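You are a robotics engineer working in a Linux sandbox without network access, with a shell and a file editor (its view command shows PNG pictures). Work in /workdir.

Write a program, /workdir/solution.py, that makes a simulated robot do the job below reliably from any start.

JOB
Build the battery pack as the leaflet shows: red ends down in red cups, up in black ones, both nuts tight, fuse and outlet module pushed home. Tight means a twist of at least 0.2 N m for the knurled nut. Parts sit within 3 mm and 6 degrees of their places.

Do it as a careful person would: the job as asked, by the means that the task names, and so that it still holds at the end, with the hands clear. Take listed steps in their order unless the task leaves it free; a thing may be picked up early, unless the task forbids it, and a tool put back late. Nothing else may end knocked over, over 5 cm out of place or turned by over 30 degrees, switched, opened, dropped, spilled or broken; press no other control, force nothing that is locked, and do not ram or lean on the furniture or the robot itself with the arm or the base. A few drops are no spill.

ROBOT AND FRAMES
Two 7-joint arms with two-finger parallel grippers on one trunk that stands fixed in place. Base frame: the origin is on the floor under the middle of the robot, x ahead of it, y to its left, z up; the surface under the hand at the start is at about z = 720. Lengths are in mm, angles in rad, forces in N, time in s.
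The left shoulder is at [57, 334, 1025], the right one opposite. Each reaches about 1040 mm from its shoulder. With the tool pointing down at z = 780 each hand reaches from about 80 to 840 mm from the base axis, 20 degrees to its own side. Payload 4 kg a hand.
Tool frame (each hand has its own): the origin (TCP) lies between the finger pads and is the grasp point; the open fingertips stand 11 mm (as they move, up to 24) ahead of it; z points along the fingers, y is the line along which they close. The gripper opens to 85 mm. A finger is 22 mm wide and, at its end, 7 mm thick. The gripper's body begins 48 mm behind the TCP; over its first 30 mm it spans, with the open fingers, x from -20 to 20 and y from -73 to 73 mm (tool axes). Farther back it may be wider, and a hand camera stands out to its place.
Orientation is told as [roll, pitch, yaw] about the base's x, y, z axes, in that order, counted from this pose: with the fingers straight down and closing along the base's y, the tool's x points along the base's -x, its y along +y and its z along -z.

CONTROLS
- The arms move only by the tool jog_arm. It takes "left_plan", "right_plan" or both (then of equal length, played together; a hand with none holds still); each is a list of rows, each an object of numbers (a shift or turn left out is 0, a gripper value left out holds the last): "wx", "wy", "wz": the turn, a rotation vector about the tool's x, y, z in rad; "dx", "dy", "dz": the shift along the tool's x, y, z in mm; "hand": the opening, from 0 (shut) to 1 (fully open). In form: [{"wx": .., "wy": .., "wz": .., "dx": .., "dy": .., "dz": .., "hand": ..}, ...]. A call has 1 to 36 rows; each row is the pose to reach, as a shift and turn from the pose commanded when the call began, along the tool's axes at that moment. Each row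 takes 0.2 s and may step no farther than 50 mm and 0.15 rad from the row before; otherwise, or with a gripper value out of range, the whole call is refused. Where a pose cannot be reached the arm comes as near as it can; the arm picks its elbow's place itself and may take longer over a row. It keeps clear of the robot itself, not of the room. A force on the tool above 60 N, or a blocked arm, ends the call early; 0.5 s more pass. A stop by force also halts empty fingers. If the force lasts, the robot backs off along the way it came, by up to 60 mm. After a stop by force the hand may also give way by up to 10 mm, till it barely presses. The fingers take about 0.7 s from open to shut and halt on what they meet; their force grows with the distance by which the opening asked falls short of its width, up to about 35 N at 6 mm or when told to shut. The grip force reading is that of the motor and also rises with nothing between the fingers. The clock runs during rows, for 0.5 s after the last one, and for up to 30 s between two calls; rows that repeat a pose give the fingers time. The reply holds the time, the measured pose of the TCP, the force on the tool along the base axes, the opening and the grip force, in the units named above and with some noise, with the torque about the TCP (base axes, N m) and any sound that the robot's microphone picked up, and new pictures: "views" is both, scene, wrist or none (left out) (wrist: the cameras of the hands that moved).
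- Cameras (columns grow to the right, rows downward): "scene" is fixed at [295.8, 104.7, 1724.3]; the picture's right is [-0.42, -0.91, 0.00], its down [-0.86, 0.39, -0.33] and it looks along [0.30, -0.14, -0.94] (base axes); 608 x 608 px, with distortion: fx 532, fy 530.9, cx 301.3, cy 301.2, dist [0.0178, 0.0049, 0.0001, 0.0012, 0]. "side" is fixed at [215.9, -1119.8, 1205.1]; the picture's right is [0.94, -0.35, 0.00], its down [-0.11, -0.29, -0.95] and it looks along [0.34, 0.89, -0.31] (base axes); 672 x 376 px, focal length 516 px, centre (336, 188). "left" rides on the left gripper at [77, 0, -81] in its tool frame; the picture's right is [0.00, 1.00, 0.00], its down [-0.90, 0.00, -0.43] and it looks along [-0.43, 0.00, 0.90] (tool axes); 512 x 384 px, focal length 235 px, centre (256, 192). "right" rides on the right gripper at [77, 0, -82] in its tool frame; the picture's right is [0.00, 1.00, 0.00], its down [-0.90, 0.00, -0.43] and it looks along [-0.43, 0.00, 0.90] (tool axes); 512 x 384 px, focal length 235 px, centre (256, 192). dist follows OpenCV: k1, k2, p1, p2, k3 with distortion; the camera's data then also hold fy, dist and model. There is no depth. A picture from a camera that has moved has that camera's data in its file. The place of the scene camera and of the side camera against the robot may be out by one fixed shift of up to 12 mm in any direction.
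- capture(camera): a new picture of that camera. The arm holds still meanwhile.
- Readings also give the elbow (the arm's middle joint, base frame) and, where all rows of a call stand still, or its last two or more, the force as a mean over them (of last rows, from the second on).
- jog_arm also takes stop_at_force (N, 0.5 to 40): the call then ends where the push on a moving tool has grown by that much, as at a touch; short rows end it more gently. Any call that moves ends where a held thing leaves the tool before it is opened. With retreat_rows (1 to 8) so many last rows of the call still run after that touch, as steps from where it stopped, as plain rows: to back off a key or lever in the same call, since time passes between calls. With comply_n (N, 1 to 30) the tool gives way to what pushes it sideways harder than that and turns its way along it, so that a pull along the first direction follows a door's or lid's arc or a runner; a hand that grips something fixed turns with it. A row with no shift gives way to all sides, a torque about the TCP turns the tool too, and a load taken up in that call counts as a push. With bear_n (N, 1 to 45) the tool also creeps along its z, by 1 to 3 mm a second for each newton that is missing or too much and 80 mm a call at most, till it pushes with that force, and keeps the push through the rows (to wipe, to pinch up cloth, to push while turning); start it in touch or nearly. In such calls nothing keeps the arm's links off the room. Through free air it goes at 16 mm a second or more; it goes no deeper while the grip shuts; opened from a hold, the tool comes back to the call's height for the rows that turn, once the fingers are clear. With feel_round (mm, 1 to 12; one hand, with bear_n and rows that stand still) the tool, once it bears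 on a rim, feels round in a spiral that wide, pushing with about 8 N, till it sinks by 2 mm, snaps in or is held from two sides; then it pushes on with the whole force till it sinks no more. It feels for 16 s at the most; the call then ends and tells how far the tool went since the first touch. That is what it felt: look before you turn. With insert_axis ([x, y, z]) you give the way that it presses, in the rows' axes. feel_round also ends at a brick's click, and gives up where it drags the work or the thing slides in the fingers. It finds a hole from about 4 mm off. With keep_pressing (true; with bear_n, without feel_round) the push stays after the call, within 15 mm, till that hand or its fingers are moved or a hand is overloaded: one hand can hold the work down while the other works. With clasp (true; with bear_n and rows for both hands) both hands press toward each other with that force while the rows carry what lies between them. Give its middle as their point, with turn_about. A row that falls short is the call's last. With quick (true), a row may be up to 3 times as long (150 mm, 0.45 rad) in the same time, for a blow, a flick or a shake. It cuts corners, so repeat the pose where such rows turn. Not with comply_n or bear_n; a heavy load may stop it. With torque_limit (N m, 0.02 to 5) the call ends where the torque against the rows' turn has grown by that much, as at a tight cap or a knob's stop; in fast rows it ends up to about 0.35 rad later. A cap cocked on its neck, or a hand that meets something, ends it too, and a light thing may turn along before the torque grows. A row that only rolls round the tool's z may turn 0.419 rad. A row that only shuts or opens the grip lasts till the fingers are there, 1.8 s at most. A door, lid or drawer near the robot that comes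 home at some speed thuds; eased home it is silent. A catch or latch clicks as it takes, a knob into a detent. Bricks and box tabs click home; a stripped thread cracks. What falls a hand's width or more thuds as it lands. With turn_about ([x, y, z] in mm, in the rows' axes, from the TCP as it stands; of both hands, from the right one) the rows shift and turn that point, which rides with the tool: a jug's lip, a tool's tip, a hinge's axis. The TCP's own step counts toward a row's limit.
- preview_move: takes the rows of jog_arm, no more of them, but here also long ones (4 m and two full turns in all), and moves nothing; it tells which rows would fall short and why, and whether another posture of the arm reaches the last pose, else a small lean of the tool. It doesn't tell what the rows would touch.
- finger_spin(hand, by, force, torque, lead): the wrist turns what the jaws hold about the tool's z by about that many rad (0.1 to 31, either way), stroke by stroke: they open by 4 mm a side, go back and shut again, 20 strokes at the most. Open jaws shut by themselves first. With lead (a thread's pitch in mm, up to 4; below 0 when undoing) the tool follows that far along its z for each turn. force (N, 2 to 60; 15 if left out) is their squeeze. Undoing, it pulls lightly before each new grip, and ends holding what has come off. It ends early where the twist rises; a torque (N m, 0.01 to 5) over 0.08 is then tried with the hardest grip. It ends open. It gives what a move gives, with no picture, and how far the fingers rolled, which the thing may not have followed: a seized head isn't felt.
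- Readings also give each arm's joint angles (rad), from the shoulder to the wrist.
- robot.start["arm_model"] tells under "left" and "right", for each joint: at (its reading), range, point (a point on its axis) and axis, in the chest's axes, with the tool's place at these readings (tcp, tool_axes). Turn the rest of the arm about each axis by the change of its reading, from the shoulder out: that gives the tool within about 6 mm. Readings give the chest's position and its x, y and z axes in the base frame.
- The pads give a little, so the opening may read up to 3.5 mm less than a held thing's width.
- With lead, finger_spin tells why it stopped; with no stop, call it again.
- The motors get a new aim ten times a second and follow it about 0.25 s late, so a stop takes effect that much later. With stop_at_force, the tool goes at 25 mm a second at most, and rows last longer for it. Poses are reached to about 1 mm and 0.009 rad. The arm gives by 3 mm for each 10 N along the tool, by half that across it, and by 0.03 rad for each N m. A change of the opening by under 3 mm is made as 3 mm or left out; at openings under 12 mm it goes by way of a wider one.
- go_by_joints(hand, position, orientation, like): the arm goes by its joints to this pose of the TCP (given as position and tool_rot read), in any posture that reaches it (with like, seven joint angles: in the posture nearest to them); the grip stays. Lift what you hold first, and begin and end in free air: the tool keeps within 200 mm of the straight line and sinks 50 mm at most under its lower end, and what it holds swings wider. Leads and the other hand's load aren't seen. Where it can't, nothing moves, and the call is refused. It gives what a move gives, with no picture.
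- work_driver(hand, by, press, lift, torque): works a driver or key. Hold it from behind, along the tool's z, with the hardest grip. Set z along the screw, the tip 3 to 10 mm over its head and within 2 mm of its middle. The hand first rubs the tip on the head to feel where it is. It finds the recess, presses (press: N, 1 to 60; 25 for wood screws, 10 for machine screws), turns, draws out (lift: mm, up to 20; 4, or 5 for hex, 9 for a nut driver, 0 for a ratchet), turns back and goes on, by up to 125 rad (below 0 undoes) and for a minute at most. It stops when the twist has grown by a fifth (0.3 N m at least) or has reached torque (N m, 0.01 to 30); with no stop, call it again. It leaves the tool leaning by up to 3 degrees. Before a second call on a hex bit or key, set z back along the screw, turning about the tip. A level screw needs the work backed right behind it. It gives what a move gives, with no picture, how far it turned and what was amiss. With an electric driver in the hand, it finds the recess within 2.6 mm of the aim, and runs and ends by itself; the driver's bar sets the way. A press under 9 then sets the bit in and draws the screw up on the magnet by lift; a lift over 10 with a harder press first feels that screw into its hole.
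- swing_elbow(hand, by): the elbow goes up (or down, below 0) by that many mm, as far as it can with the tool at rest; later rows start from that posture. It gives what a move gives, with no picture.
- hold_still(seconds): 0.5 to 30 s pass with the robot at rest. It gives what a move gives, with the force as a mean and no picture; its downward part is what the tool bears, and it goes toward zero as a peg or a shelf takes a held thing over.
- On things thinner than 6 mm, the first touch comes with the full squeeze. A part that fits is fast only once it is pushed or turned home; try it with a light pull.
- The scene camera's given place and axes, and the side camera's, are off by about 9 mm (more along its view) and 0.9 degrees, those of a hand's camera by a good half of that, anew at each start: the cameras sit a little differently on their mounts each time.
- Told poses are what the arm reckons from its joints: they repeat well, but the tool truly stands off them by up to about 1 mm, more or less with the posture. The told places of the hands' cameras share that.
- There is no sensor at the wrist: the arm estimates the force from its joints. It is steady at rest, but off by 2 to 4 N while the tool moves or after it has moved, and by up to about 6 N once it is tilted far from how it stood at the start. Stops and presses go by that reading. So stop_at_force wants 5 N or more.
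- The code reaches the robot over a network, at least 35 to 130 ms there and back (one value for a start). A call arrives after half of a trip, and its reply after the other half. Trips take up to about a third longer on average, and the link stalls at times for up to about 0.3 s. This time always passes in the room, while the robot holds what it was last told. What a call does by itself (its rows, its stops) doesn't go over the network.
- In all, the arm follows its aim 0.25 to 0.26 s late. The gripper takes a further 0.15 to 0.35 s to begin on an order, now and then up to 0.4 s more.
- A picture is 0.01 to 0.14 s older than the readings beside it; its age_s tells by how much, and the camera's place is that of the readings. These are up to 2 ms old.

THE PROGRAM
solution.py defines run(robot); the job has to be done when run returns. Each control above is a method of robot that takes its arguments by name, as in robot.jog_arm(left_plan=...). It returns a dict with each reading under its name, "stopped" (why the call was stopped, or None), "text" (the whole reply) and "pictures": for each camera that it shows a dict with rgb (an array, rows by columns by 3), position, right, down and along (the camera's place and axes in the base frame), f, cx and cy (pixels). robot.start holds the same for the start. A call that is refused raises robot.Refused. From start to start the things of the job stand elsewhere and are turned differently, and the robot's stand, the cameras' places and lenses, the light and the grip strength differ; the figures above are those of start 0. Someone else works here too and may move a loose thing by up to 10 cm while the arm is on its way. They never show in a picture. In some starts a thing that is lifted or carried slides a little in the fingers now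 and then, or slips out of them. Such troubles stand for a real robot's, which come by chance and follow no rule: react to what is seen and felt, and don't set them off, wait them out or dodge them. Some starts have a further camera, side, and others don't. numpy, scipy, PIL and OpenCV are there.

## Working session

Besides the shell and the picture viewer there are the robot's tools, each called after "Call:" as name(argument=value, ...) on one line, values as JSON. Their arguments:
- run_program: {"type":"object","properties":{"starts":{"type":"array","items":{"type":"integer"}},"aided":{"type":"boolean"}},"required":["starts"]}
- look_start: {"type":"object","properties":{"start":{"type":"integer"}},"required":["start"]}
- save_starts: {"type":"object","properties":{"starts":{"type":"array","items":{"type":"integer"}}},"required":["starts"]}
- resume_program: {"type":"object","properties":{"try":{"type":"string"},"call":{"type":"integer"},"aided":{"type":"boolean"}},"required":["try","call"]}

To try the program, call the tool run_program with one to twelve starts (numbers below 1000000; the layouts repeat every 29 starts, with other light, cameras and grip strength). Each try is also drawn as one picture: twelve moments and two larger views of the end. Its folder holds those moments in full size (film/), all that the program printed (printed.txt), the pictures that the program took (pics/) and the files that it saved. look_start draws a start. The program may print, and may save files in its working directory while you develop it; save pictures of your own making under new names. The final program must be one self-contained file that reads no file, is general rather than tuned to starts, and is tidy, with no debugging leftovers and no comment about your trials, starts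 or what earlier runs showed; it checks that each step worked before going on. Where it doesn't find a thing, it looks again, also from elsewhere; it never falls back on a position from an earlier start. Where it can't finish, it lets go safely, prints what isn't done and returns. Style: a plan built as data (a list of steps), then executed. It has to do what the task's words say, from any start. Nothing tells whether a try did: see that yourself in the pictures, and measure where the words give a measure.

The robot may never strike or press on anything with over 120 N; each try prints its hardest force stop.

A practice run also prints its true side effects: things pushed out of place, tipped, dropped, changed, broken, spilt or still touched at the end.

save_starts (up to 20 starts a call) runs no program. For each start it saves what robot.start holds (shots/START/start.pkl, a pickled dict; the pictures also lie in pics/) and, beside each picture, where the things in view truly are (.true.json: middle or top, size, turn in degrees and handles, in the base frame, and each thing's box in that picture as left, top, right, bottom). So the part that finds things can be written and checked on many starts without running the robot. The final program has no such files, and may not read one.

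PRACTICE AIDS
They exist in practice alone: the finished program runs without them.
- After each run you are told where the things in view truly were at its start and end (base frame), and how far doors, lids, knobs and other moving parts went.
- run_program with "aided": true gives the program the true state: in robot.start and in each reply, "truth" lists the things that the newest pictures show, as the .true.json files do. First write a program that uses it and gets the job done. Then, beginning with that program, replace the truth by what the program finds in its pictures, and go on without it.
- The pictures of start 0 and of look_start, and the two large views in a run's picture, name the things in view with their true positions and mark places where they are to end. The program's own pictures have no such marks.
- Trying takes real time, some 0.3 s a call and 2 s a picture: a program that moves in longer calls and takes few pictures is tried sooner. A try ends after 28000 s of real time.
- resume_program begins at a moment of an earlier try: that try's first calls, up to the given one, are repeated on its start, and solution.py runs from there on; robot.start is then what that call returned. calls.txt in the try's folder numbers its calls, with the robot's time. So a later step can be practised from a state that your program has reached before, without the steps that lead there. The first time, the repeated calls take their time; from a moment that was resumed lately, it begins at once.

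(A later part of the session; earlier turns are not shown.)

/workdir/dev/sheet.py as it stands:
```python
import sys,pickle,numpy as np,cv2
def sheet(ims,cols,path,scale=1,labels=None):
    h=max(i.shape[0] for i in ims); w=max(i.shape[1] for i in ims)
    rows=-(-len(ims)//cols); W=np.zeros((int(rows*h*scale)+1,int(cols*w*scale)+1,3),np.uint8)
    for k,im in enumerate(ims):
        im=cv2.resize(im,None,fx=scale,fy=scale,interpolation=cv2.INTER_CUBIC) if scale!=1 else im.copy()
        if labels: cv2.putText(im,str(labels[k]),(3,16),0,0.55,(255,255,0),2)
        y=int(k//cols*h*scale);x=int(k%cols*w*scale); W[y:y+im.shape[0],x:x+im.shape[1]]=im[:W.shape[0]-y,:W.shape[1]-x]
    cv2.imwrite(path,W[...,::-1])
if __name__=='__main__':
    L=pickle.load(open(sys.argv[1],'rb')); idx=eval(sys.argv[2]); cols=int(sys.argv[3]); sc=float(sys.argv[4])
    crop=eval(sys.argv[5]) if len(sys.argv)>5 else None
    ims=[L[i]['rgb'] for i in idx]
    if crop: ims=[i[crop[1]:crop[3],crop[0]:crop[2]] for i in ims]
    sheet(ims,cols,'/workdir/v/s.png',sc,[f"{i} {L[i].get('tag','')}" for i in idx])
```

```bash
cd /workdir; cat src/60_routes.py
```

```text
# ---------------------------------------------------------------------------
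# Routes: by which grasps, and through which hands, a part gets to its seat.
# ---------------------------------------------------------------------------

LEANS = (0, 2, 4, 6, 8, 12, 16, 22, 30, 38, 45)
MEETING_POINTS = grid((520, 590), (-100, 0, 100), (900, 950))
STANDOFF = 70.0
RESERVE = 5.0

Move = namedtuple("Move", "cost kind arm tool width thing taking", defaults=(None,) * 6)
NO_MOVE = Move(np.inf)


def pinches(shape):
    """The pairs of faces by which a part can be pinched: a frame between them (y across), their size, and a cost."""
    low, high = shape.handle.bounds()
    middle, (length, width, height) = pose((low + high) / 2), high - low
    if shape.fold == ROUND:
        yield middle, (1, width, height), 0
    else:
        yield middle, (length, width, height), 0
        yield middle @ turn(Z, 90), (width, length, height), 0
    ends = np.outer([shape.low[2] + 0.3, shape.high[2] - 0.3], Z)
    if len(shape.rests) > 1 and shape.body.distance(ends).max() < 0:
        yield pose(ends.mean(0)) @ turn(X, 90), (5, shape.high[2] - shape.low[2], 5), 2.5


@functools.cache
def grasps_of(shape):
    """The ways to hold a part: tool poses in its own frame, the widths that they shut on, and their costs."""
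    is_round, found = shape.fold == ROUND, []
    pitches = {(side + sense * lean) % 360: lean for side in range(0, 360, 90) for lean in LEANS for sense in (1, -1)}
    for frame, (length, width, height), price in pinches(shape):
        if width > 70:
            continue
        face = grid(spaced(-length / 2, length / 2, 1), [0], spaced(-height / 2, height / 2, 0.5))
        full, tip, hand = min(length, 22) * min(height, 17) * 2, fingertip(width), Solids(gripper(width + 1))
        if is_round and height > 40:
            places = grid(np.array([-1, -0.55, 0, 0.55, 1]) * (height / 2 - 9), [0], [2.5, 4.5, 6.5, 9.5])
        else:
            places = grid([0], [0] if is_round else [-9, -4.5, 0, 4.5, 9], [-2.7, -1, 0.5, 2, 3.5, 5, 8])
        for (pitch, lean), (anchor, offset, depth) in itertools.product(pitches.items(), places):
            if is_round and pitch > (8 if price else 180):
                continue
            tool = shift(z=anchor) @ turn(Y, pitch) @ DOWN @ shift(offset, 0, depth - tip)
            across, _, along = apply(inv(tool), face).T
            touching = (np.abs(across) < 10.5) & (along < tip - 0.5)
            bite = tip - along[touching].min(initial=tip)
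            if touching.sum() < (0.8 if price else 0.2) * full or bite > 30:
                continue
            if hand.distance(apply(inv(frame @ tool), shape.hull), 1).min() > 0.3:
                firm = min(touching.sum() / full, 1) * min(0.4 + bite / 10, 1)
                lever = abs(anchor * np.sin(np.radians(pitch))) / 50 + abs(offset) / 12
                cost = price + 3 * (1 - firm) + lean / 25 + lever + ramp(bite, 19, 45)
                found += [(frame @ tool @ turn(Z, roll), round(width, 1), cost) for roll in (0, 180)]
    return tuple(np.array(column) for column in zip(*found))


def settled(shape, place):
    """The same pose, but for a lying round part spun so that its y axis is level."""
    if shape.fold != ROUND or abs(place[2, 2]) > 0.8:
        return place
    return place @ turn(Z, np.degrees(np.arctan2(place[2, 1], place[2, 0])))


def squared(shape, held, width):
    """The pose in the tool frame that a part takes when the pads shut on it."""
    endwise = abs(held[1, 2]) > 0.7
    across = unit(held[1, :3] * [1, 1, 0]) if shape.fold == ROUND and not endwise else np.round(held[1, :3])
    held = about(fingertip(width) * Z, aligning(held[:3, :3] @ across, Y)) @ held
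    return shift(y=-apply(held, shape.middle if endwise else shape.handle.centres[0])[1]) @ held


def free_spots(body, scene, shape):
    """Two spots on the mat that have room for a part, and that both hands reach easily."""
    points = apply(scene.mat.pose, grid(either_way(140, 20), either_way(360, 20), [MAT_THICKNESS + 5]))
    room = Solids(scene.solids()[1:]).distance(points, 150) - norm((shape.high - shape.low)[:2]) / 2
    farthest = np.max([norm(points - arm.shoulder, axis=1) for arm in body.arms], 0)
    scores, spots = 3 * np.minimum(room, 55) - np.maximum(farthest, 690) - 1000 * (room < 12), []
    for _ in range(2):
        spots.append(points[scores.argmax()])
        scores[norm(points - spots[-1], axis=1) < 70] = -np.inf
    return spots


class Router:
    """Finds the next move toward one seat. Costs are kept as arrays over all grasps; a part in a hand adds its own."""

    def __init__(self, body, scene, step, seat):
        self.body, self.scene, self.shape, self.relief = body, scene, step.shape, Relief(scene.solids())
        self.grasps, self.widths, self.costs = grasps_of(step.shape)
        self.holder = body.holder
        if self.holder:
            self.grasps = np.concatenate([self.grasps, [inv(self.holder.load.pose)]])
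            self.widths, self.costs = np.append(self.widths, self.holder.width), np.append(self.costs, np.inf)
        self.known, self.endings = {}, {}
        for arm in body.arms:
            costs, tools = self.holds(arm, seat, self.relief, step.entry + 5)
            lean = np.degrees(np.arccos(np.clip(-tools[:, 2, 2], -1, 1)))
            self.endings[arm] = np.where(lean < step.most_lean, costs + 3 * (lean / step.most_lean) ** 2, np.inf), tools

    def holds(self, arm, place, relief, rise=25):
        """For each grasp: what it costs an arm to hold the part by it at a place and `rise` above, and its tool pose.

        Grasps that are still to be made have to leave some reach and room to spare.
        """
        tools = (settled(self.shape, place) @ self.shape.twins)[None] @ self.grasps[:, None]
        costs = np.full(tools.shape[:2], np.inf)
        steep, made = tools[..., 2, 2] < -0.5, np.broadcast_to(np.isinf(self.costs)[:, None], costs.shape)
        costs[steep] = np.maximum(*(arm.strain(shift(z=z) @ tools[steep], RESERVE * ~made[steep]) for z in (0, rise)))
        for width in np.unique(self.widths):
            live = np.isfinite(costs) & (self.widths == width)[:, None]
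            eased = tools[live] + np.multiply.outer(made[live], shift(z=1.5) - np.eye(4))
            costs[live] += relief.crowding(eased, width) + 4 * np.abs(eased[:, 2, 1])
        best = np.arange(len(costs)), costs.argmin(1)
        return costs[best], tools[best]

    def remembered(self, arm, place):
        key = arm, place.tobytes()
            self.known[key] = self.holds(arm, place, self.relief)

    def seating(self, arm, costs):
        """Straight to the seat. Like the other ways, it returns the grasp to use and the move to make with it."""
        more, tools = self.endings[arm]
        best = (costs + more).argmin()
        return best, Move(costs[best] + more[best], "seat", arm, tools[best])

    def passing(self, arm, costs):
        """Through the other hand."""
        offers = self.costs + self.endings[self.body.other(arm)][0]
        takes = np.argsort(offers)[:min(np.isfinite(offers).sum(), 200)]
        axes = (self.shape.twins[:, None] @ self.grasps[takes])[..., :3, 2]
        opposed = (axes @ self.grasps[:, :3, 2].T).min(0, initial=1) < 0.15
        totals = np.where(opposed, offers[takes, None] + costs, np.inf).ravel()
        for pair in np.argsort(totals)[:min(np.isfinite(totals).sum(), 30)]:
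            take, give = takes[pair // len(costs)], pair % len(costs)
            if (arm, give, take) not in self.known:
                self.known[arm, give, take] = self.meeting(arm, give, take)
            move = self.known[arm, give, take]
            if np.isfinite(move.cost):
                return give, move._replace(cost=totals[pair] + move.cost / 2 + 2)
        return 0, NO_MOVE

    def meeting(self, giver, give, take):
        """Where two hands had best meet, to pass the part from one grasp to another."""
        taker, giving, best = self.body.other(giver), self.grasps[give], NO_MOVE
        hand, points = Solids(gripper(self.widths[give] + 12)), np.vstack(hand_points(round(self.widths[take] + 16)))
        rolls = np.array([pose(point) @ turn(Y, roll) for point in MEETING_POINTS for roll in range(0, 360, 20)])
        for taking in self.shape.twins[::1 + len(self.shape.twins) // 12] @ self.grasps[take]:
            if giving[:3, 2] @ taking[:3, 2] > 0.15 or hand.distance(apply(inv(giving) @ taking, points), 3).min() < 2.5:
                continue
            places = rolls @ aligning(giving[:3, 2] - taking[:3, 2], -giver.side * Y) @ pose(-self.shape.middle)
            costs = sum(np.maximum(arm.strain(places @ grasp), arm.strain(places @ grasp @ shift(z=-STANDOFF)))
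                        for arm, grasp in ((giver, giving), (taker, taking))) + (places[:, 2, 3] - 850) / 500
            for i in np.argsort(costs)[:min((costs < best.cost).sum(), 12)]:
                tools = places[i] @ np.array([giving, taking, giving @ shift(z=-STANDOFF), taking @ shift(z=-STANDOFF)])
                if self.relief.excess(tools, points, 16).max() < -30:
                    best = Move(costs[i], "pass", giver, tools[0], self.widths[take], None, inv(giving) @ taking)
                    break
        return best

    def parking(self, arm, costs, rests=None, hopeful=False):
        """By way of a free spot, on which the part is stood or laid; if `hopeful`, even with no route from there."""
        best = 0, NO_MOVE
        rests = rests or [rest for rest in self.shape.rests[:1 + (self.shape.fold == ROUND)] if abs(rest[2, 2]) > 0.5]
        for (x, y, _), rest in itertools.product(free_spots(self.body, self.scene, self.shape), rests):
            for yaw in self.shape.yaws(rest, 45):
                place = self.shape.resting(rest, x, y, yaw, TABLE_HEIGHT + MAT_THICKNESS)
                more, tools = self.remembered(arm, place)
                grasp = (costs + more).argmin()
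                cost = costs[grasp] + more[grasp] + 3
                if cost < best[1].cost:
                    cost += min(self.onward(place), 30 if hopeful else np.inf)
                    if cost < best[1].cost:
                        best = grasp, Move(cost, "park", arm, tools[grasp])
        return best

    def laying(self, arm, costs):
        return self.parking(arm, costs, self.shape.rests, True)

    def onward(self, place):
        """The cost of going on from a parking place."""
        key = place.tobytes()
            starts = [(arm, self.costs + self.remembered(arm, place)[0]) for arm in self.body.arms]
            self.known[key] = self.cheapest(starts, (self.seating, self.passing))[2].cost

    @staticmethod
    def cheapest(starts, ways):
        """The best start, grasp and move. A more roundabout way is tried only while the best one is dear."""
        best = 0, 0, NO_MOVE
        for rank, way in enumerate(ways):
            for i, (arm, costs) in enumerate(starts):
                if costs.min() + (0, 3.5, 5, 12)[rank] < best[2].cost:
                    best = min(best, (i, *way(arm, costs)), key=lambda option: option[2].cost)
        return best

    def next_move(self, things):
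        """What to do next with the part in hand, or else with one of some loose things."""
        ways = self.seating, self.passing, self.parking, self.laying
        if self.holder:
            return self.cheapest([(self.holder, np.where(np.isinf(self.costs), 0, np.inf))], ways)[2]
        best = NO_MOVE
        for skews in ([(0, 0)], [(0, 20), (0, -20), (13, 0), (13, 20), (13, -20)]):
            picks = [self.pick(arm, thing, *skew) for thing in things for arm in self.body.arms for skew in skews]
            i, grasp, move = self.cheapest([(arm, costs) for arm, _, costs, _ in picks], ways)
            if move.cost < best.cost:
                arm, thing, _, tools = picks[i]
                best = Move(move.cost, "fetch", arm, tools[grasp], self.widths[grasp], thing)
            if best.cost < np.inf:
                break
        return best

    def pick(self, arm, thing, tip, yaw):
        """The costs and tool poses of picking a thing up; with a tip or a yaw, the fingers are to turn it so far."""
        skew = about(thing.middle, turn(np.cross(thing.middle - arm.shoulder, Z), tip) @ turn(Z, yaw))
        costs, tools = self.holds(arm, skew @ thing.pose, Relief(self.scene.solids(thing)))
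        return arm, thing, self.costs + costs + tip / 10 + abs(yaw) / 20, tools
```

```bash
cd /workdir; ls; ls runs 2>/dev/null | head -80; cat dev/t30.py; cat dev/lg.sh dev/f.sh; cat dev/probe.py | head -120
```

```text
dev
pics
runs
shots
solution.py
src
start0
v
003_start0
004_start1
004_start10
004_start21
004_start6
005_start1
005_start2
005_start21
006_start0
006_start1
006_start13
006_start14
006_start16
006_start17
006_start2
006_start21
006_start3
006_start4
006_start8
006_start9
007_start0
008_start0
008_start13
008_start3
008_start4
009_start0
009_start13
009_start3
009_start4
010_start0
010_start13
010_start3
010_start4
011_start0
012_start0
013_start1
013_start10
013_start11
013_start12
013_start13
013_start17
013_start2
013_start21
013_start4
013_start5
013_start6
013_start7
014_start0
from lib import *
import resource
def items(f):
    out=[]
    with open(f,'rb') as h:
        while True:
            try: out.append(pickle.load(h))
            except EOFError: return out
def views_of(run, ks, mounts=None):
    M={}; V=[]
    for e in items(f'/workdir/runs/{run}/views.pkl'):
        if e['k'] not in ks: continue
        p=dict(e['pic']); p['rgb']=cv2.imdecode(p['rgb'],1); h=e['arm']
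        if h not in M:
            M[h]=Mount(inv(e['tool'])@campose(p))
            if e['state']: a=e['state']['arms'][h=='right']; M[h].pose,M[h].gain=a['mount'],a['gain']
        v=View(p,M[h],e['tool'],e['opening']); v.rgb=p['rgb']; v.k=e['k']; v.state=e['state']; V.append(v)
    return V
SH={s.name:s for s in PARTS}
def scene_of(d):
    S=Scene()
    def th(e):
        t = Thing(SH[e[0]], e[1]); t.askew, t.gripped, t.seat = e[2:]; return t
    S.mat = Thing(MAT, d['mat']); S.fixtures = [Solid(*f) for f in d['fixtures']]; S.things = [th(e) for e in d['things']]; S.pack = [S.things[i] for i in d['pack']]; return S
if __name__=='__main__':
    for s in eval(sys.argv[1]):
        V=views_of('013_start%d'%s,range(1,13)); t=time.process_time(); t1=time.time(); S=Scene(); S.take_in(V,[])
        print(s,'cpu %.0f wall %.0f'%(time.process_time()-t,time.time()-t1),'MB',resource.getrusage(0).ru_maxrss//1024,[x.name for x in S.missing(PARTS)],[(t.shape.name,t.middle.round()) for t in S.things if t.shape in (FUSE,OUTLET)],flush=True)
#!/bin/bash
# lg.sh run from to : compact log between two patterns
sed -n "/$2/,/$3/p" /workdir/runs/$1/log.txt | sed -e "s/{'quick': True}/q/; s/jog_arm //; s/{'stop_at_force': \([0-9.]*\)}/sf\1/; s/  */ /g; s/\[ /[/g; s/'//g; s/the right tool went since the first touch/went/; s/the left tool went since the first touch/went/" | cut -c1-${4:-190}
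#!/bin/bash
# drop routine lines
grep -v "follow base\|  *miss\| q [LR]\| r3 .*o[0-9.]*$" | sed 's/ e\[[^]]*\]\/[0-9.]*//; s/finger_spin {hand: [a-z]*, /spin {/'


# ===== development probe =====
import pickle, time, os, traceback, builtins, base64, zlib
np.set_printoptions(precision=2, suppress=True, linewidth=220)
LOG = open('log.txt', 'w')
def log(*a):
    LOG.write(' '.join(map(str, a)) + '\n'); LOG.flush()
def print(*a):
    log('!!', *a); builtins.print(*a)
SH = {s.name: s for s in PARTS}
P = dict(n=0, clock=0, pic=None, k=0, b=None)
def tw(T):
    v = untwist(T); return np.r_[v[:3], np.degrees(v[3:])].round(2)
def dump_state(b):
    S = b.scene
    if not S.mat: return None
    th = lambda t: (t.shape.name, t.pose, t.askew, t.gripped, t.seat)
    return dict(n=P['n'], mat=S.mat.pose, fixtures=[tuple(f) for f in S.fixtures], things=[th(t) for t in S.things],
                pack=[S.things.index(t) for t in S.pack], fitted={k: S.things.index(t) for k, t in b.fitted.items() if t in S.things}, stale=b.stale, done=set(b.done),
                arms=[dict(mount=a.mount.pose, gain=a.mount.gain, aim=a.aim, told=a.told, error=a.error, load=th(a.load) if a.load else None, width=a.width, opening=a.opening) for a in b.body.arms])
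def restore(b, d, told=False):
    S = b.scene
    def th(e):
        t = Thing(SH[e[0]], e[1]); t.askew, t.gripped, t.seat = e[2:]; return t
    S.mat = Thing(MAT, d['mat']); S.fixtures = [Solid(*f) for f in d['fixtures']]; S.things = [th(e) for e in d['things']]
    S.pack = [S.things[i] for i in d['pack']]; b.fitted = {k: S.things[i] for k, i in d['fitted'].items()}; b.stale = d['stale']; b.done = set(d['done']); P['n'] = d['n']
    for a, e in zip(b.body.arms, d['arms']):
        a.mount.gain = e['gain']; a.mount.pose, a.aim, a.error, a.width = e['mount'], e['aim'], e['error'], e['width']; a.load = th(e['load']) if e['load'] else None
        if told: a.told, a.opening = e['told'], e['opening']
def wrap(cls, name):
    def deco(f):
        old = getattr(cls, name)
        setattr(cls, name, lambda *a, **k: f(old, *a, **k))
    return deco
def save(name, obj):
    with open(name, 'ab') as f: pickle.dump(obj, f)
@wrap(Body, 'call')
def _(old, self, control, **k):
    before = {a: a.told for a in self.arms}; P['n'] += 1
    try: r = old(self, control, **k)
    except Trouble as e: log('   #%d' % P['n'], control, 'REFUSED', e); raise
    if control == 'capture':
        P['pic'] = r['pictures'][k['camera']]; return r
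    if control == 'preview_move':
        if 'fall short' in r['text']: log('   preview', r['text'][:300])
        return r
    P['clock'] = r['clock']
    opts = {x: (np.round(y, 2).tolist() if not isinstance(y, (str, bool)) else y) for x, y in k.items() if not x.endswith('_plan')}
    out = '   #%d t%.1f %s %s' % (P['n'], r['clock'], control[:11], opts or '')
    for a in self.arms:
        rows = k.get(a.name + '_plan')
        if rows or k.get('hand') == a.name:
            err = ''
            if rows:
                w = a.aim @ twist([rows[-1].get(x, 0) for x in ('dx', 'dy', 'dz', 'wx', 'wy', 'wz')])
                err = 'r%d e%s/%.2f' % (len(rows), (a.told[:3, 3] - w[:3, 3]).round(1), gap(w, a.told)[1])
            out += ' %s %s %s F%s o%.1f' % (a.name[0].upper(), a.told[:3, 3].round(1), err, a.force, a.opening)
            if k.get('quick'): out += ' q7 %.1f' % a.joints[6]
    log(out)
    extra = {x: r[x] for x in r if not x.startswith(('left', 'right', 'chest', 'stopped')) and x not in ('text', 'clock', 'pictures')}
    if extra or (r['stopped'] and 'as was asked' not in r['stopped']) or 'reach' in r['text']:
        log('      >', (r['stopped'] or '').split(';')[0][:150], extra, 'REACH' if 'reach' in r['text'] else '')
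    elif r['stopped']: log('      > touch')
    return r
@wrap(Body, 'look')
def _(old, self, arm):
    v = old(self, arm); v.rgb = P['pic']['rgb']; P['k'] += 1; v.k = P['k']; P['view'] = v
    pic = dict(P['pic']); pic['rgb'] = cv2.imencode('.png', v.rgb)[1]
    save('views.pkl', dict(k=v.k, n=P['n'], arm=arm.name, pic=pic, tool=v.tool, opening=v.opening, state=dump_state(P['b'])))
    return v
def overlay(view, traces, label):
    im = cv2.resize(view.rgb, None, fx=2, fy=2, interpolation=cv2.INTER_CUBIC)
    for t in traces:
        for q in (t.laid()[1] + .5) * 2 - .5:
            x, y = int(round(q[0])), int(round(q[1]))
            if 0 < x < 1024 and 0 < y < 768: im[y, x] = (0, 255, 255) if t.carried_along else (255, 0, 255)
    cv2.putText(im, label, (5, 22), 0, 0.7, (255, 255, 0), 2)
    cv2.imwrite('g%03d.jpg' % view.k, im[..., ::-1], [1, 92])
@wrap(Scene, 'follow')
def _(old, self, view, things, *a, **k):
    p = things[0].pose; m = old(self, view, things, *a, **k)
    log('   v%d follow %s merit %.2f moved %s %.2f err %s' % (view.k, things[0].shape.name, m, (things[0].pose[:3, 3] - p[:3, 3]).round(2), gap(p, things[0].pose)[1], tw(view.error.pose)[:3])); return m
@wrap(Scene, 'fit_load')
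def _(old, self, views, load):
    g = load.gripped; near, far = old(self, views, load); f = shift(z=fingertip(views[0].opening) - 8); off = lambda p: tw(inv(f) @ p @ inv(g) @ f)[[0, 1, 2, 4]]
    log('   v%d %s %s merit %.2f off %s' % (views[0].k, 'EXAM' if views[1:] else 'load', load.shape.name, near[0], off(near[1])), 'far %.2f %s' % (far[0], off(far[1])) if far[0] > near[0] + .03 or views[1:] else '')
    if views[1:]:
        t = Thing(load.shape, views[0].hand @ (far if far[0] > near[0] + .04 else near)[1])
        for v in views: overlay(v, [Trace(v, t, Solids(moved(views[0].hand, gripper(views[0].opening)[:11])))], '%d exam' % v.k)
    return near, far
@wrap(Builder, 'glance')
def _(old, self, arm, things, *a, **k):
    try: return old(self, arm, things, *a, **k)
    finally:
        v = P['view']; hid = moved(v.hand @ arm.load.pose, arm.load.shape.solids) if arm.load else []
        tr = [Trace(v, t, Solids(self.scene.solids(t) + hid)) for t in things] + ([Trace(v, arm.load, Solids(self.scene.solids()), True)] if arm.load else [])
        overlay(v, [t for t in tr if len(t.rows)], '%d %s' % (v.k, P.get('step', '')))
@wrap(Router, 'next_move')
def _(old, self, *a):
    t = time.process_time(); m = old(self, *a)
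    if m.kind: log(' MOVE', m.kind, m.arm.name, 'cost %.1f' % m.cost, m.tool[:3, 3].round(1), 'z', m.tool[:3, 2], 'y', m.tool[:3, 1], m.width, '%.1fs' % (time.process_time() - t))
    return m
@wrap(Builder, 'advance')
def _(old, self, step):
    if P.get('step') != step.name: log('STEP', step.name, 't%.0f' % P['clock'], 'call', P['n'])
    P['step'] = step.name; save('states.pkl', dump_state(self)); return old(self, step)
@wrap(Builder, 'take_stock')
def _(old, self):
    old(self); S = self.scene
    log('STOCK missing', [s.name for s in S.missing(PARTS, [a.load for a in self.body.arms if a.load])], ' '.join('%s%s%s' % (t.shape.name[:4], t.middle.round().astype(int), '' if t.pose[2, 2] > .99 else '/%.0f' % angle(t.pose[:3, 2], Z)) for t in S.loose))
    if P.get('hook'): P.pop('hook')(self)
@wrap(Builder, '__init__')
def _(old, self, robot):
    if RESUME:
        start0, state = pickle.loads(zlib.decompress(base64.b64decode(RESUME)))
        class R0: start = start0
        old(self, R0); self.body.robot = robot
        restore(self, state, True)
        if 'left_position' in robot.start:
```

```bash
cd /workdir; cat src/40_scene.py
```

```text
# ---------------------------------------------------------------------------
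# The scene: where everything is, as far as the pictures have shown it.
# ---------------------------------------------------------------------------

LEAFLET = Shape("leaflet", [box(1, 0, 2, 420, 0, 297, "white")], step=20)
LARGE_PARTS = (BASE, HOLDER, BOARD)
COLOURED_PARTS = (CELL,) * 8 + (RED_LINK, BLUE_LINK, BLACK_LINK, FUSE)
PALE_PARTS = (SLEEVE, SLEEVE, NUT, NUT, OUTLET)
PARTS = LARGE_PARTS + COLOURED_PARTS + PALE_PARTS
STAND_HEIGHT = 8.0
CREDIBLE = 0.4
VIEW_ERROR = np.array([0.6, 0.6, 0.4, 0.04, 0.04, 0.04])
FLAT, LOOSE, PLAY = (4, 4, 0, 0, 0, 10), (4, 4, 4, 6, 6, 10), (0.25, 0.25, 0.1, 0.1, 0.1, 0.15)
GRIPPED, SLID = (0.4, 0.5, 0.25, 0.3, 0.6, 0.4), (2, 0.5, 2, 0.3, 3, 0.4)
OFFERED, ARM_TO_ARM = (1.5, 1.5, 1.5, 0.4, 0.4, 0.4), (0.8, 0.8, 0.8, 0.1, 0.1, 0.1)


def sight_fingers(mount, views):
    """Shifts a camera on its mount until the hand's pads lie where its pictures show them."""
    traces = [Trace(view, Thing(pad_outlines(view.opening)), carried_along=True) for view in views]
    for spans in ((either_way(12, 1.5), either_way(12, 1), either_way(24, 1.5)), (either_way(2, 0.5),) * 3):
        trials = motions(np.eye(4), *spans, [0], [0], [0])
        scores = sum(trace.rate(trace.view.tool @ trials @ inv(trace.view.tool)) for trace in traces[:2])
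        mount.pose = inv(trials[scores.argmax()]) @ mount.pose
    adjust(traces, [Freedom([mount], mount.pose, [5, 5, 5, 0.05, 0.05, 0.05])], [2, 1.5])
    for view in views:
        view.cover_hand()
    return traces


def fit(thing, views, others, flat):
    """Fits a guess to the views, `flat` on its floor or in any attitude. Returns its merit."""
    shape = thing.shape
    traces = traces_of(thing, views, others, 4)
    if not traces:
        return 0.0
    near, swing = either_way(3, 1.5), np.degrees(2 / shape.radius) * np.arange(-2, 3)
    climb(thing, traces, motions(pose(thing.middle), either_way(10, 2.5), either_way(10, 2.5), [0], [0], [0], [0]))
    upright = shape.fold == ROUND and abs(thing.pose[2, 2]) > 0.95
    climb(thing, traces, motions(pose(thing.middle), near, near, [0] if flat else near, [0], [0], [0] if upright else swing))
    if not flat:
        climb(thing, traces, motions(pose(thing.middle), [0], [0], near, 1.5 * swing, 1.5 * swing, [0]))
    freedom = Freedom([thing], pose(thing.middle), FLAT if flat else LOOSE)
    adjust(traces, [freedom], [3, 2, 2])
    traces = traces_of(thing, views, others, 4)
    adjust(traces, [freedom], [1.5])
    return merit(agreement(traces))


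class Scene:
    """The mat, the leaflet and the parts whose places are known."""

    def __init__(self):
        self.mat, self.fixtures, self.things, self.pack = None, [], [], []

    def solids(self, *but):
        return self.fixtures + [solid for thing in self.things if thing not in but for solid in thing.solids]

    @property
    def loose(self):
        return [thing for thing in self.things if thing not in self.pack]

    def one(self, shape):
        return next((thing for thing in self.things if thing.shape is shape), None)

    def over_pack(self, thing):
        """Whether a thing lies on the pack, or leans over its base."""
        hull = apply(inv(self.pack[0].pose) @ thing.pose, thing.shape.hull)
        return (np.abs(hull[:, :2]) < BASE.high[:2] - 3).all(1).any()

    def floor(self, points):
        """The height of the mat or the table under some points."""
        on_mat = (np.abs(apply(inv(self.mat.pose), points)[..., :2]) < MAT.high[:2] + 4).all(-1)
        return TABLE_HEIGHT + MAT_THICKNESS * on_mat

    @staticmethod
    def find_mat(views):
        for guess, *_ in Volume(views, (400, -700, 732), (950, 700, 732), 6).guesses(MAT, 1):
            mat = Thing(MAT, shift(z=TABLE_HEIGHT - guess[2, 3]) @ guess @ turn(Z, 0 if guess[0, 0] > 0 else 180))
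            for across, along, swing in ((18, 0, 3), (0, 210, 0), (9, 9, 1.5), (0, 120, 0), (6, 6, 1)):
                traces = traces_of(mat, views, None, len(views))
                climb(mat, traces, motions(
                    mat.pose, either_way(across, 3), either_way(along, 3), [0], [0], [0], either_way(swing, 0.5)))
            return mat
        return None

    def find_leaflet(self, views):
        """The solids of the leaflet, which leans back from its foot behind the mat."""
        edge, middle = self.mat.middle[0] + MAT.high[0], self.mat.middle[1]
        volume = Volume(views, (edge + 10, middle - 550, 720.5), (edge + 320, middle + 550, 720.5), 2.5)
        for foot, *_ in volume.guesses(LEAFLET_FOOT, 1):
            foot = foot @ turn(Z, 0 if foot[0, 0] > 0 else 180) @ shift(-4)
            leaflet = Thing(LEAFLET, foot @ turn(Y, 22))
            traces = traces_of(leaflet, views, None, 10)
            climb(leaflet, traces, motions(
                foot, either_way(4, 1), either_way(12, 3), [0], [0], either_way(9, 1.5), either_way(1, 0.5)))
            adjust(traces, [Freedom([leaflet], foot, [3, 10, 0, 0, 5, 1])], [5, 4, 3, 2])
            return moved(leaflet.pose, [box(10, 0, 20, 424, z, z + 12) for z in range(0, 300, 12)])
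        return []

    def calibrate(self, views, pad_traces, rounds):
        """Fits the errors of the views, the things and, given traces of the pads, the cameras' mounts to one another.

        Each round is a reach in pixels and the share of its usual error that a view may have.
        """
        traces = [trace for thing in [self.mat] + self.things for trace in traces_of(
            thing, views, Solids(self.solids(thing)[len(self.fixtures):]), 12 if thing.shape.radius > 60 else 4)]
        mounts = {trace.view.mount for trace in pad_traces}
        freedoms = [Freedom([mount], mount.pose, [3, 3, 3, 0.6, 0.6, 0.6]) for mount in mounts]
        groups = [[thing] for thing in [self.mat] + self.loose] + [self.pack] * bool(self.pack)
        freedoms += [Freedom(group, pose(group[0].middle), LOOSE if group[0].askew else FLAT) for group in groups]
        for reach, share in rounds:
            errors = [Freedom([view.error], np.eye(4), share * VIEW_ERROR, view.error.pose) for view in views]
            adjust(traces + pad_traces, freedoms + errors, [reach])

    def missing(self, shapes, held=()):
        left = list(shapes)
        for thing in self.things + list(held):
            if thing.shape in left:
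                left.remove(thing.shape)
        return left

    def detect(self, views, shapes, low, high, spare, anywhere):
        """Adds those of the shapes that the views show in a block of space: flat on the floor, or `anywhere` in it."""
        volume = Volume(views, low, high, 3.5, self.solids()[1:], self.floor)
        others, found, wanted = Solids(self.solids()), [], list(shapes)
        for shape in dict.fromkeys(shapes):
            for group in volume.guesses(shape, shapes.count(shape) + spare, None if anywhere else self.floor):
                guesses = [Thing(shape, guess) for guess in group]
                scores = [fit(guess, views, others, not anywhere) for guess in guesses]
                found.append((max(scores), guesses[int(np.argmax(scores))]))
        for score, thing in sorted(found, key=lambda entry: -entry[0]):
            if thing.shape in wanted and score > CREDIBLE / 2:
                others, loose = Solids(self.solids()), Thing(thing.shape, thing.pose)
                better = fit(loose, views, others, False)
                thing.askew = anywhere or better > score + 0.1 and self.propped(loose)
                if thing.askew:
                    score, thing.pose = better, loose.pose
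                hull = apply(thing.pose, thing.shape.hull)
                if score > CREDIBLE and min(others.distance(hull).min(), hull[:, 2].min() - TABLE_HEIGHT) > -4:
                    wanted.remove(thing.shape)
                    self.things.append(thing)
        return wanted

    def propped(self, thing):
        """Whether it could be resting on more than one floor."""
        hull = apply(thing.pose, thing.shape.hull)
        edge = np.abs(np.abs(apply(inv(self.mat.pose), hull)[:, :2]) - MAT.high[:2]).min()
        return edge < 3 or Solids(self.solids(thing)[1:]).distance(hull).min() < 3

    def seek(self, views, shapes, low, high):
        """Detects shapes with ever more effort. Returns those that stay missing."""
        for spare, anywhere in ((2, False), (8, False), (6, True)):
            if shapes:
                shapes = self.detect(views, shapes, low, np.add(high, 90 * anywhere * Z), spare, anywhere)
        return shapes

    def level(self, thing):
        """Sets a thing that was fitted in any attitude flat on the mat or on a stand, if it all but lies so."""
        place = about(thing.pose[:3, 3], aligning(thing.pose[:3, 2], Z)) @ thing.pose
        for rise in self.floor(thing.middle) + np.array([0, STAND_HEIGHT]) - place[2, 3]:
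            if abs(rise) < 2.5 and angle(thing.pose[:3, 2], Z) < 1.5:
                thing.pose, thing.askew = shift(z=rise) @ place, False

    def set_up(self, views):
        """Finds the mat and the leaflet. Returns the traces of the pads, by which the cameras' mounts are fitted."""
        pad_traces = [trace for mount in {view.mount for view in views}
                      for trace in sight_fingers(mount, [view for view in views if view.mount is mount])]
        self.mat = self.find_mat(views)
        if self.mat:
            self.calibrate(views, pad_traces, [(5, 0.02), (5, 0.02), (4, 0.05), (3, 0.1)])
            self.fixtures = self.mat.solids + self.find_leaflet(views)
        return pad_traces

    def review(self, views):
        """Forgets the loose things that new views do not bear out, and finds the pack again."""
        self.calibrate(views, [], [(3, 0.4), (2, 0.5)])
        for thing in self.loose:
            if fit(thing, views, Solids(self.solids(thing)), not thing.askew) < CREDIBLE:
                self.things.remove(thing)
        if self.pack:
            base = self.pack[0]
            whole = Shape("pack", [solid for thing in self.pack for solid in moved(thing.seat, thing.shape.solids)], fold=1, step=6)
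            others, found = Solids(self.solids(*self.pack)), [Thing(whole, base.pose)]
            scores = [fit(found[0], views, others, True)]
            if scores[0] < CREDIBLE:
                volume = Volume(views, base.middle - [230, 230, 53], base.middle + [230, 230, 70], 4, others.items[1:], self.floor)
                found += [Thing(whole, guess) for group in volume.guesses(whole, 2, self.floor) for guess in group]
                scores += [fit(guess, views, others, True) for guess in found[1:]]
            base.pose = found[int(np.argmax(scores))].pose
            self.tidy_pack()

    def take_in(self, views, held):
        """Builds or renews the scene from views of the whole mat. The parts in the hands are not sought."""
        pad_traces = []
        if self.mat:
            self.review(views)
        else:
            pad_traces = self.set_up(views)
        if not self.mat:
            return
        x, y, _ = self.mat.middle
        if self.missing(LARGE_PARTS, held):
            self.detect(views, self.missing(LARGE_PARTS, held), (x - 190, y - 460, 737), (x + 230, y + 460, 762), 1, True)
            self.calibrate(views, pad_traces, [(4, 0.05), (3, 0.1), (3, 0.2), (2, 0.4)])
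            for thing in self.loose:
                if thing.shape in LARGE_PARTS and thing.askew:
                    self.level(thing)
                    if not thing.askew and thing.pose[2, 3] > self.floor(thing.middle) + 4:
                        self.fixtures += moved(shift(z=-STAND_HEIGHT) @ thing.pose, [box(0, 0, 50, 140, 0, 7.5)])
        if not self.pack and self.one(BASE):
            self.join(self.one(BASE), np.eye(4))
        for shapes in (COLOURED_PARTS, PALE_PARTS):
            self.seek(views, self.missing(shapes, held), (x - 182, y - 470, 723), (x + 270, y + 480, 779))
        self.calibrate(views, pad_traces, [(2, 0.4), (2, 0.5), (1.5, 0.5)])

    def join(self, thing, seat):
        """Makes a thing a part of the pack, at a pose in the frame of the pack's base."""
        thing.seat = seat
        self.pack.append(thing)

    def tidy_pack(self):
        for thing in self.pack[1:]:
            thing.pose = self.pack[0].pose @ thing.seat

    def follow(self, view, things, hiding=()):
        """Corrects the pose of some things, as one but for their play, from a new view. Returns its merit."""
        def traces():
            made = [Trace(view, thing, Solids(self.solids(thing) + list(hiding))) for thing in things]
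            return [trace for trace in made if len(trace.rows) >= 10]

        self.tidy_pack()
        frame, seen = pose(np.mean([thing.middle for thing in things], 0)), traces()
        if not seen:
            return 0.0
        near, swing = either_way(6, 1.5), either_way(2, 1) * 40 / max(40, things[0].shape.radius)
        trials = motions(frame, near, near, [0], [0], [0], swing)
        scores = sum(len(trace.rows) * trace.rate(trials) for trace in seen)
        if scores.max() > 1.15 * scores[len(scores) // 2]:
            for thing in things:
                thing.pose = trials[scores.argmax()] @ thing.pose
            seen = traces()
        freedoms = [Freedom([view.error], np.eye(4), VIEW_ERROR), Freedom(things, frame, LOOSE if things[0].askew else FLAT)]
        freedoms += [Freedom([thing], pose(thing.middle), PLAY) for thing in things[1:]]
        adjust(seen, freedoms, [3, 2, 1.5, 1.5])
        return merit(np.average([trace.agreement() for trace in seen], 0, [len(trace.rows) for trace in seen]))

    def sound(self, view, thing, heights):
        """Seats a thing of the pack at that one of some heights over the base's foot which a view bears out best."""
        rises = np.array([shift(z=height - thing.seat[2, 3]) for height in heights])
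        thing.seat = rises[Trace(view, thing, Solids(self.solids(thing))).rate(rises).argmax()] @ thing.seat
        self.tidy_pack()

    def fit_load(self, views, load):
        """Fits a held part to the view of its own hand, and to any from the other hand.

        Returns a merit and a pose in the tool frame for each of two cases: it lies as it was gripped, or it has slid.
        """
        hand, opening, outside = views[0].hand, views[0].opening, views[1:]
        frame, gripped = hand @ shift(z=fingertip(opening) - 8), hand @ load.gripped
        others = Solids(self.solids() + moved(hand, gripper(opening)[:11] if outside else []))

        def traces(guess):
            for view in views:
                trace = Trace(view, guess, others)
                if len(trace.rows) >= 8:
                    yield trace

        def settle(start, spread):
            guess = Thing(load.shape, start)
            errors = [Freedom([view.error], np.eye(4), ARM_TO_ARM) for view in outside]
            adjust(list(traces(guess)), [Freedom([guess], frame, spread)] + errors, [2 + len(outside), 1.5, 1.5])
            score = sum(merit(trace.agreement()) for trace in traces(guess)) / len(views)
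            for view in outside:
                view.error.pose = np.eye(4)
            return score, inv(hand) @ guess.pose

        spans = either_way(10, 1), [0], either_way(12, 1), [0], either_way(20, 2), [0]
        slides, trials, slid = grid(*spans) / [8, 1, 12, 1, 12, 1], motions(frame, *spans), []
        ratings = sum(trace.rate(trials) for trace in traces(Thing(load.shape, gripped))) * (1 - 0.1 * norm(slides, axis=1))
        for _ in range(3 * len(views)):
            i = ratings.argmax()
            ratings[norm(slides - slides[i], axis=1) < 0.3] = 0
            score, place = settle(trials[i] @ gripped, SLID)
            slid.append((score - 0.05 * norm(slides[i]), place))
        return settle(gripped, GRIPPED), max(slid, key=lambda case: case[0])

    def bears_out(self, view, thing, exactly):
        """Whether a view shows a thing where it is thought to be, exactly or roughly; None where it cannot tell."""
        trace = Trace(view, thing, Solids(self.solids(thing)))
        if trace.share < 0.4 or len(trace.rows) < 15:
            return None
        edges, colours = trace.agreement()
        return bool(edges > 0.27 if exactly else merit((edges, colours)) > 0.12 or colours > 0.6)

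    def gone(self, view):
        """The loose things that a view should show well, and does not."""
        for thing in self.loose:
            local = apply(inv(view.frame), thing.middle)
            if norm(local) < 330 and local[2] > 0.7 * norm(local) and self.bears_out(view, thing, False) is False:
                yield thing
```

```bash
cd /workdir; dev/lg.sh 013_start17 "STEP fuse" "XXXX" 230 | head -90; cat dev/lib.py; sed -n 120,200p dev/probe.py
```

```text
STEP fuse t1150 call 420
 MOVE fetch right cost 8.0 [845.8 -421.6 746.9] z [0.27 -0.06 -0.96] y [-0.22 -0.98 -0. ] 30.5 0.1s
 #422 t1157.4 q R [846.9 -421.5 775.6] r8 e[0.7 0.2 0.4]/0.23 F[-2.4 1. -1.7] o51.2 q7 -0.1
 v138 follow fuse merit 0.00 moved [-6.08 -6.14 0. ] 2.22 err [0. -0. -0.]
!! fuse: the fuse is not where it was
 #424 t1159.6 R [846.8 -420.9 824.7] r3 e[0.3 0.7 -0.7]/0.09 F[-1.6 1. -1.9] o51.2
 #426 t1163.8 q L [554. 274.4 949.8] r13 e[0.4 -0.5 -1. ]/0.31 F[-0.6 2.4 -1.7] o84.8 q7 3.1 R [600.2 -107.1 940.1] r13 e[-0.2 -0.3 0.2]/0.20 F[-1.8 1.1 -0.6] o85.2 q7 1.7
 #430 t1169.6 q L [599.3 -5.6 943.5] r16 e[-0.2 -0.2 -0.7]/0.38 F[0.7 2.4 -2. ] o84.8 q7 2.0 R [570.7 -284.9 943.2] r16 e[-0.5 0.7 -0.9]/0.32 F[-2.1 0.6 -1.7] o85.2 q7 -1.1
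 #431 t1172.2 q L [599.3 -5.5 943.5] r9 e[-0.2 -0.1 -0.7]/0.38 F[0.9 2.4 -2. ] o84.8 q7 2.0 R [554.4 -386.2 946.4] r9 e[-0.5 -0.1 -0. ]/0.14 F[-1.2 2. -0.9] o85.2 q7 -2.6
 #435 t1177.5 q L [710.8 68. 958.8] r14 e[0.2 -0. 0.4]/0.10 F[0.6 2. -0.3] o84.8 q7 0.6 R [729.1 -394.3 954.1] r14 e[0.7 0.3 0.3]/0.26 F[-2.5 0.2 1.6] o85.2 q7 0.1
 #439 t1181.1 q L [727.1 284.7 958.7] r4 e[-0.6 0.3 0.3]/0.14 F[0.6 2.3 -3.2] o84.8 q7 0.6 R [710.7 -177.5 954.3] r4 e[-0.3 0.5 0.5]/0.14 F[-1.8 0.5 -0.7] o85.2 q7 0.2
 #443 t1185.0 q L [557.8 194.3 959.9] r6 e[0.2 -0.1 -0.4]/0.34 F[0.6 2.1 0.3] o84.8 q7 0.5 R [688.9 -179.9 946.7] r6 e[-0.3 0.4 0.3]/0.32 F[-2.1 -0.6 -1.9] o85.2 q7 1.2
 #447 t1189.3 q L [690.3 68.5 949.6] r8 e[0.6 0.3 -1.2]/0.21 F[-0.1 2.9 -1.3] o84.8 q7 1.3 R [557.8 -304.9 955.8] r8 e[-0. -0.3 0.1]/0.50 F[-2.5 1.3 -0.7] o85.2 q7 -0.1
STOCK missing [] outl[528 -424 747] fuse[861 -501 728]/90
 MOVE fetch right cost 8.5 [857.5 -500.3 747.9] z [0.36 -0.09 -0.93] y [-0.23 -0.97 -0. ] 30.5 0.1s
 #451 t1199.8 q R [858.3 -500.3 776.1] r8 e[0.3 0.2 0.5]/0.03 F[-1.6 -0.2 1.5] o51.2 q7 -0.0
 v151 follow fuse merit 0.73 moved [-1.12 -0.08 0. ] 0.92 err [-0.01 -0.01 0.04]
 #453 t1202.5 sf10 R [856. -500.5 747.4] r5 e[-0.4 -0.1 -0.6]/0.09 F[-3.3 -0.4 -1.1] o51.2
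 #454 t1204.7 R [856.2 -500.4 748.2] r1 e[-0.2 -0. 0.2]/0.15 F[-3.3 -0.4 -1. ] o32.0
 MOVE pass right cost 4.7 [598.8 -115.9 910.1] z [-0.23 0.77 -0.59] y [-0.36 -0.63 -0.69] 21.2 0.0s
 #456 t1208.9 q L [614.2 -24.4 959.9] r12 e[0.2 0.3 0.6]/0.07 F[-2.2 2.7 2.6] o37.2 q7 1.2 R [598.5 -115.7 910.2] r12 e[-0.3 0.3 0. ]/0.21 F[-2.2 -0.8 -0.8] o32.0 q7 -0.1
 v152 load fuse merit 0.67 off [0.31 0.2 0.12 0.06] far 0.74 [-1.89 0.08 3.25 0.32]
 #459 t1212.2 L [603.5 -60.4 931.8] r2 e[0.2 -0.3 -0.1]/0.21 F[-2.7 3.4 0.2] o37.2
 #460 t1214.2 sf10 L [597.4 -79. 917.6] r3 e[-0.3 -0.4 -0. ]/0.19 F[-1.5 2.2 0.4] o37.2
 offered moved [0.87 -1.68 0.47]
 #462 t1220.7 L [598.9 -77.6 917.5] r1 e[1.2 1. -0.1]/0.28 F[1. 4.4 -0.9] o25.2
 #463 t1222.1 L [597.7 -78.8 918. ] r1 e[-0. -0.2 0.4]/0.28 F[-0.9 2.8 0.2] o33.2
!! fuse: the fingers did not shut on the fuse
 #464 t1223.6 L [599.6 -73.6 938.4] r3 e[1.9 5. -29.2]/2.29 F[5.6 3. -12.8] o35.5
 #465 t1225.1 R [598.2 -116. 959.8] r3 e[-0.5 -0.1 -0.4]/0.15 F[-3.1 -1.1 -2.8] o32.0
 #467 t1228.8 q L [587.1 85. 945.7] r7 e[0.5 -5.4 25.5]/2.11 F[0.2 2.7 1.5] o85.2 q7 2.7 R [620.4 -19.6 960.5] r7 e[0.4 0.4 0.5]/0.20 F[-3.7 -0.2 -0.2] o32.0 q7 -1.0
!! fuse: the left hand did not get there
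 #469 t1230.3 q L [587.1 90. 919.5] r1 e[0.5 -0.4 -0.7]/0.62 F[-1.3 1.2 2.1] o85.2 q7 2.7 R [620.4 -19.5 959.4] r1 e[0.4 0.5 -0.6]/0.11 F[-1.8 -0.2 -0.5] o32.0 q7 -1.0
 v155 EXAM fuse merit 0.48 off [0.29 0.07 -0. -0.08] far 0.51 [0.99 0.1 -0.5 -2. ]
 MOVE pass right cost 4.7 [598.6 -115.9 910.3] z [-0.23 0.77 -0.59] y [-0.35 -0.63 -0.69] 21.2 0.1s
 #473 t1236.1 q L [614. -23.5 959.5] r5 e[0.1 1.3 0.2]/0.28 F[-1.5 3.1 0.3] o37.2 q7 1.1 R [598.2 -115.8 909.8] r5 e[-0.4 0.1 -0.5]/0.13 F[-0.1 -0.9 2.7] o32.0 q7 -0.1
 v157 load fuse merit 0.62 off [0.23 0.06 0.1 0.06] far 0.66 [-1.96 -0.02 2.99 0.24]
 #476 t1238.7 L [602.6 -59.8 930.5] r2 e[-0.5 0.3 -0.8]/0.33 F[-1.2 3.7 1.3] o37.2
 #477 t1241.3 sf10 L [597. -79.4 917.1] r3 e[-0.5 -0.7 -0.1]/0.32 F[-0.6 2.2 0.6] o37.2
 offered moved [0.7 -1.34 0.17]
 #479 t1247.8 L [598.6 -78.4 917. ] r1 e[1.1 0.3 -0.2]/0.30 F[0.1 3.4 0.2] o25.2
 #480 t1250.1 L [597.3 -78.9 916.4] r1 e[-0.2 -0.2 -0.8]/0.34 F[-2.4 2. 1. ] o33.2
!! fuse: the fingers did not shut on the fuse
 #481 t1251.6 L [599.7 -74.4 940.1] r3 e[2.2 4.3 -27.1]/1.92 F[6. 3.7 -16.2] o35.5
 #482 t1253.1 R [597.9 -115.3 959.5] r3 e[-0.5 0.5 -0.6]/0.19 F[-3.5 0.3 -0.7] o32.0
 #484 t1257.3 q L [587.2 84.7 943.1] r7 e[0.4 -5.7 22.8]/2.10 F[-1.6 1.7 1. ] o84.8 q7 2.5 R [619.9 -21.4 960.1] r7 e[-0.1 -1.4 0.1]/0.38 F[-2.2 0.6 -0.2] o32.0 q7 -1.1
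!! fuse: the left hand did not get there
!! Not done: fuse; outlet module
 #486 t1261.5 q L [450.3 470.3 979.9] r8 e[0.3 0.3 -0.1]/0.22 F[0.3 3.4 -0.6] o84.8 q7 0.8 R [520.4 -110. 801.1] r8 e[0.5 0.3 0.5]/0.14 F[-3.5 0. -0.8] o32.0 q7 -1.0
 #487 t1265.7 sf7.0 R [519.6 -110.1 763.3] r17 e[-0.5 0.1 8.4]/0.07 F[-2.8 -1.4 -0.9] o32.0
 > touch
 sink h 2.8 drift [-0.8 -0.1]
 #488 t1267.1 R [519.7 -110. 763.3] r1 e[0.1 0.1 0. ]/0.00 F[-2.1 -1. -1.6] o46.0
 #490 t1271.7 q L [449.6 470.6 981.2] r10 e[-0.4 0.6 1.2]/0.26 F[-0.1 2.6 -1.3] o84.8 q7 0.8 R [451.1 -470.1 979.6] r10 e[1.1 -0.1 -0.4]/0.24 F[-3. 0.6 -0.9] o46.0 q7 0.5
END t1272 calls 490
import sys,pickle,glob,json,time
sys.path.insert(0,'/workdir/dev')
from sheet import sheet
exec(compile(''.join(open(f).read() for f in sorted(glob.glob('/workdir/src/*.py'))),'/workdir/dev/all.py','exec'))
open('/workdir/dev/all.py','w').write(''.join(open(f).read() for f in sorted(glob.glob('/workdir/src/*.py'))))
np.set_printoptions(precision=2,suppress=True,linewidth=220)
R0=np.diag([-1.,1,-1])
def toolpose(rd,h): return pose(rd[h+'_position'],Rotation.from_euler('xyz',rd[h+'_tool_rot']).as_matrix()@R0)
def campose(p): return pose(p['position'],Rotation.from_matrix(np.c_[p['right'],p['down'],p['along']]).as_matrix())
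def load(run,tags=None):
    L=[p for p in pickle.load(open(f'/workdir/runs/{run}/log.pkl','rb')) if p['cam'] in('left','right') and (tags is None or p['tag'] in tags)]
    M={}; V=[]
    for p in L:
        h=p['cam']; t=toolpose(p['read'],h)
        if h not in M: M[h]=Mount(inv(t)@campose(p)); M[h].told=M[h].pose
        v=View(p,M[h],t,p['read'][h+'_opening']); v.rgb=p['rgb']; v.name=h; v.tag=p['tag']; V.append(v)
    return V,M
def truth(s):
    out=[]
    for c in('scene','side','left','right'):
        for t in json.load(open(f'/workdir/shots/{s}/pics/000_{c}.true.json'))['things']:
            if not any(t['centre']==o['centre'] for o in out): out.append(t)
    return out
def draw(view,traces,scale=2,crop=False,mask=False,pad=20):
    im=cv2.resize(view.rgb,None,fx=scale,fy=scale,interpolation=cv2.INTER_CUBIC); U=[]
    if mask: m=cv2.resize(view.free,None,fx=scale,fy=scale,interpolation=cv2.INTER_NEAREST); im[cv2.Canny(m*255,50,100)>0]=(0,255,255)
    for t in traces:
        if t.view is not view: continue
        u=(t.laid()[1]+.5)*scale-.5; U.append(u)
        for q in u:
            x,y=int(round(q[0])),int(round(q[1]))
            if x>0 and y>0: im[y:y+1+(scale>2),x:x+1+(scale>2)]=(255,0,255)
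    if crop and U and len(np.vstack(U)):
        u=np.vstack(U); lo=np.maximum(u.min(0)-pad,0).astype(int); hi=(u.max(0)+pad).astype(int); im=im[lo[1]:hi[1],lo[0]:hi[0]]
    return im
        if 'left_position' in robot.start:
            for a in self.body.arms: a.read(robot.start)
    else:
        old(self, robot)
        st = dict(robot.start); st['pictures'] = {c: {x: y for x, y in p.items() if x != 'rgb'} for c, p in st['pictures'].items()}; P['start'] = st
    save('start.pkl', P.get('start') or start0)
    P['b'] = self
_run = run
def run(robot):
    global PLAN
    s = PRINTS.get(tuple(robot.start.get('left_position', ())) + tuple(robot.start.get('right_position', ())))
    log('start', s, os.path.exists('/workdir/src'))
    try: experiment(s, robot)
    except Exception: log(traceback.format_exc()); builtins.print(traceback.format_exc()[-900:])
    log('END t%.0f calls %d' % (P['clock'], P['n'])); builtins.print('END t%.0f calls %d' % (P['clock'], P['n']))
def only(*names):
    PLAN[:] = [st for st in PLAN if any(st.name.startswith(n) for n in names)]
def experiment(s, robot): _run(robot)
RESUME = None
_miss = Builder.miss
def miss(arm, tool):
    m = _miss(arm, tool); log('   miss %.2f' % m, tw(inv(pose(tool[:3, 3])) @ arm.tool @ inv(tool) @ pose(tool[:3, 3]))); return m
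Builder.miss = staticmethod(miss)
@wrap(Builder, 'sink')
def _(old, self, arm, level, *a):
    p = arm.tool; h = old(self, arm, level, *a); log('   sink h %.1f drift %s' % (h, (arm.tool - p)[:2, 3].round(1))); return h
@wrap(Scene, 'bears_out')
def _(old, self, view, thing, exactly):
    r = old(self, view, thing, exactly)
    if r is False or thing in self.pack:
        t = Trace(view, thing, Solids(self.solids(thing))); log('   v%d bears %s %s share %.2f' % (view.k, thing.shape.name, r, t.share), t.agreement() if len(t.rows) else '', thing.middle.round())
    return r
@wrap(Builder, 'take_hold')
def _(old, self, arm, thing, place, width):
    if arm is not None and self.body.other(arm).load: log('   offered moved', (place[:3, 3] - (self.body.other(arm).tool @ thing.pose)[:3, 3]).round(2))
    return old(self, arm, thing, place, width)
@wrap(Builder, 'gauge')
def _(old, self, arm, nut):
    h = old(self, arm, nut); log('   GAUGE %.2f' % h, 'base', tw(self.scene.pack[0].pose)); return h
```

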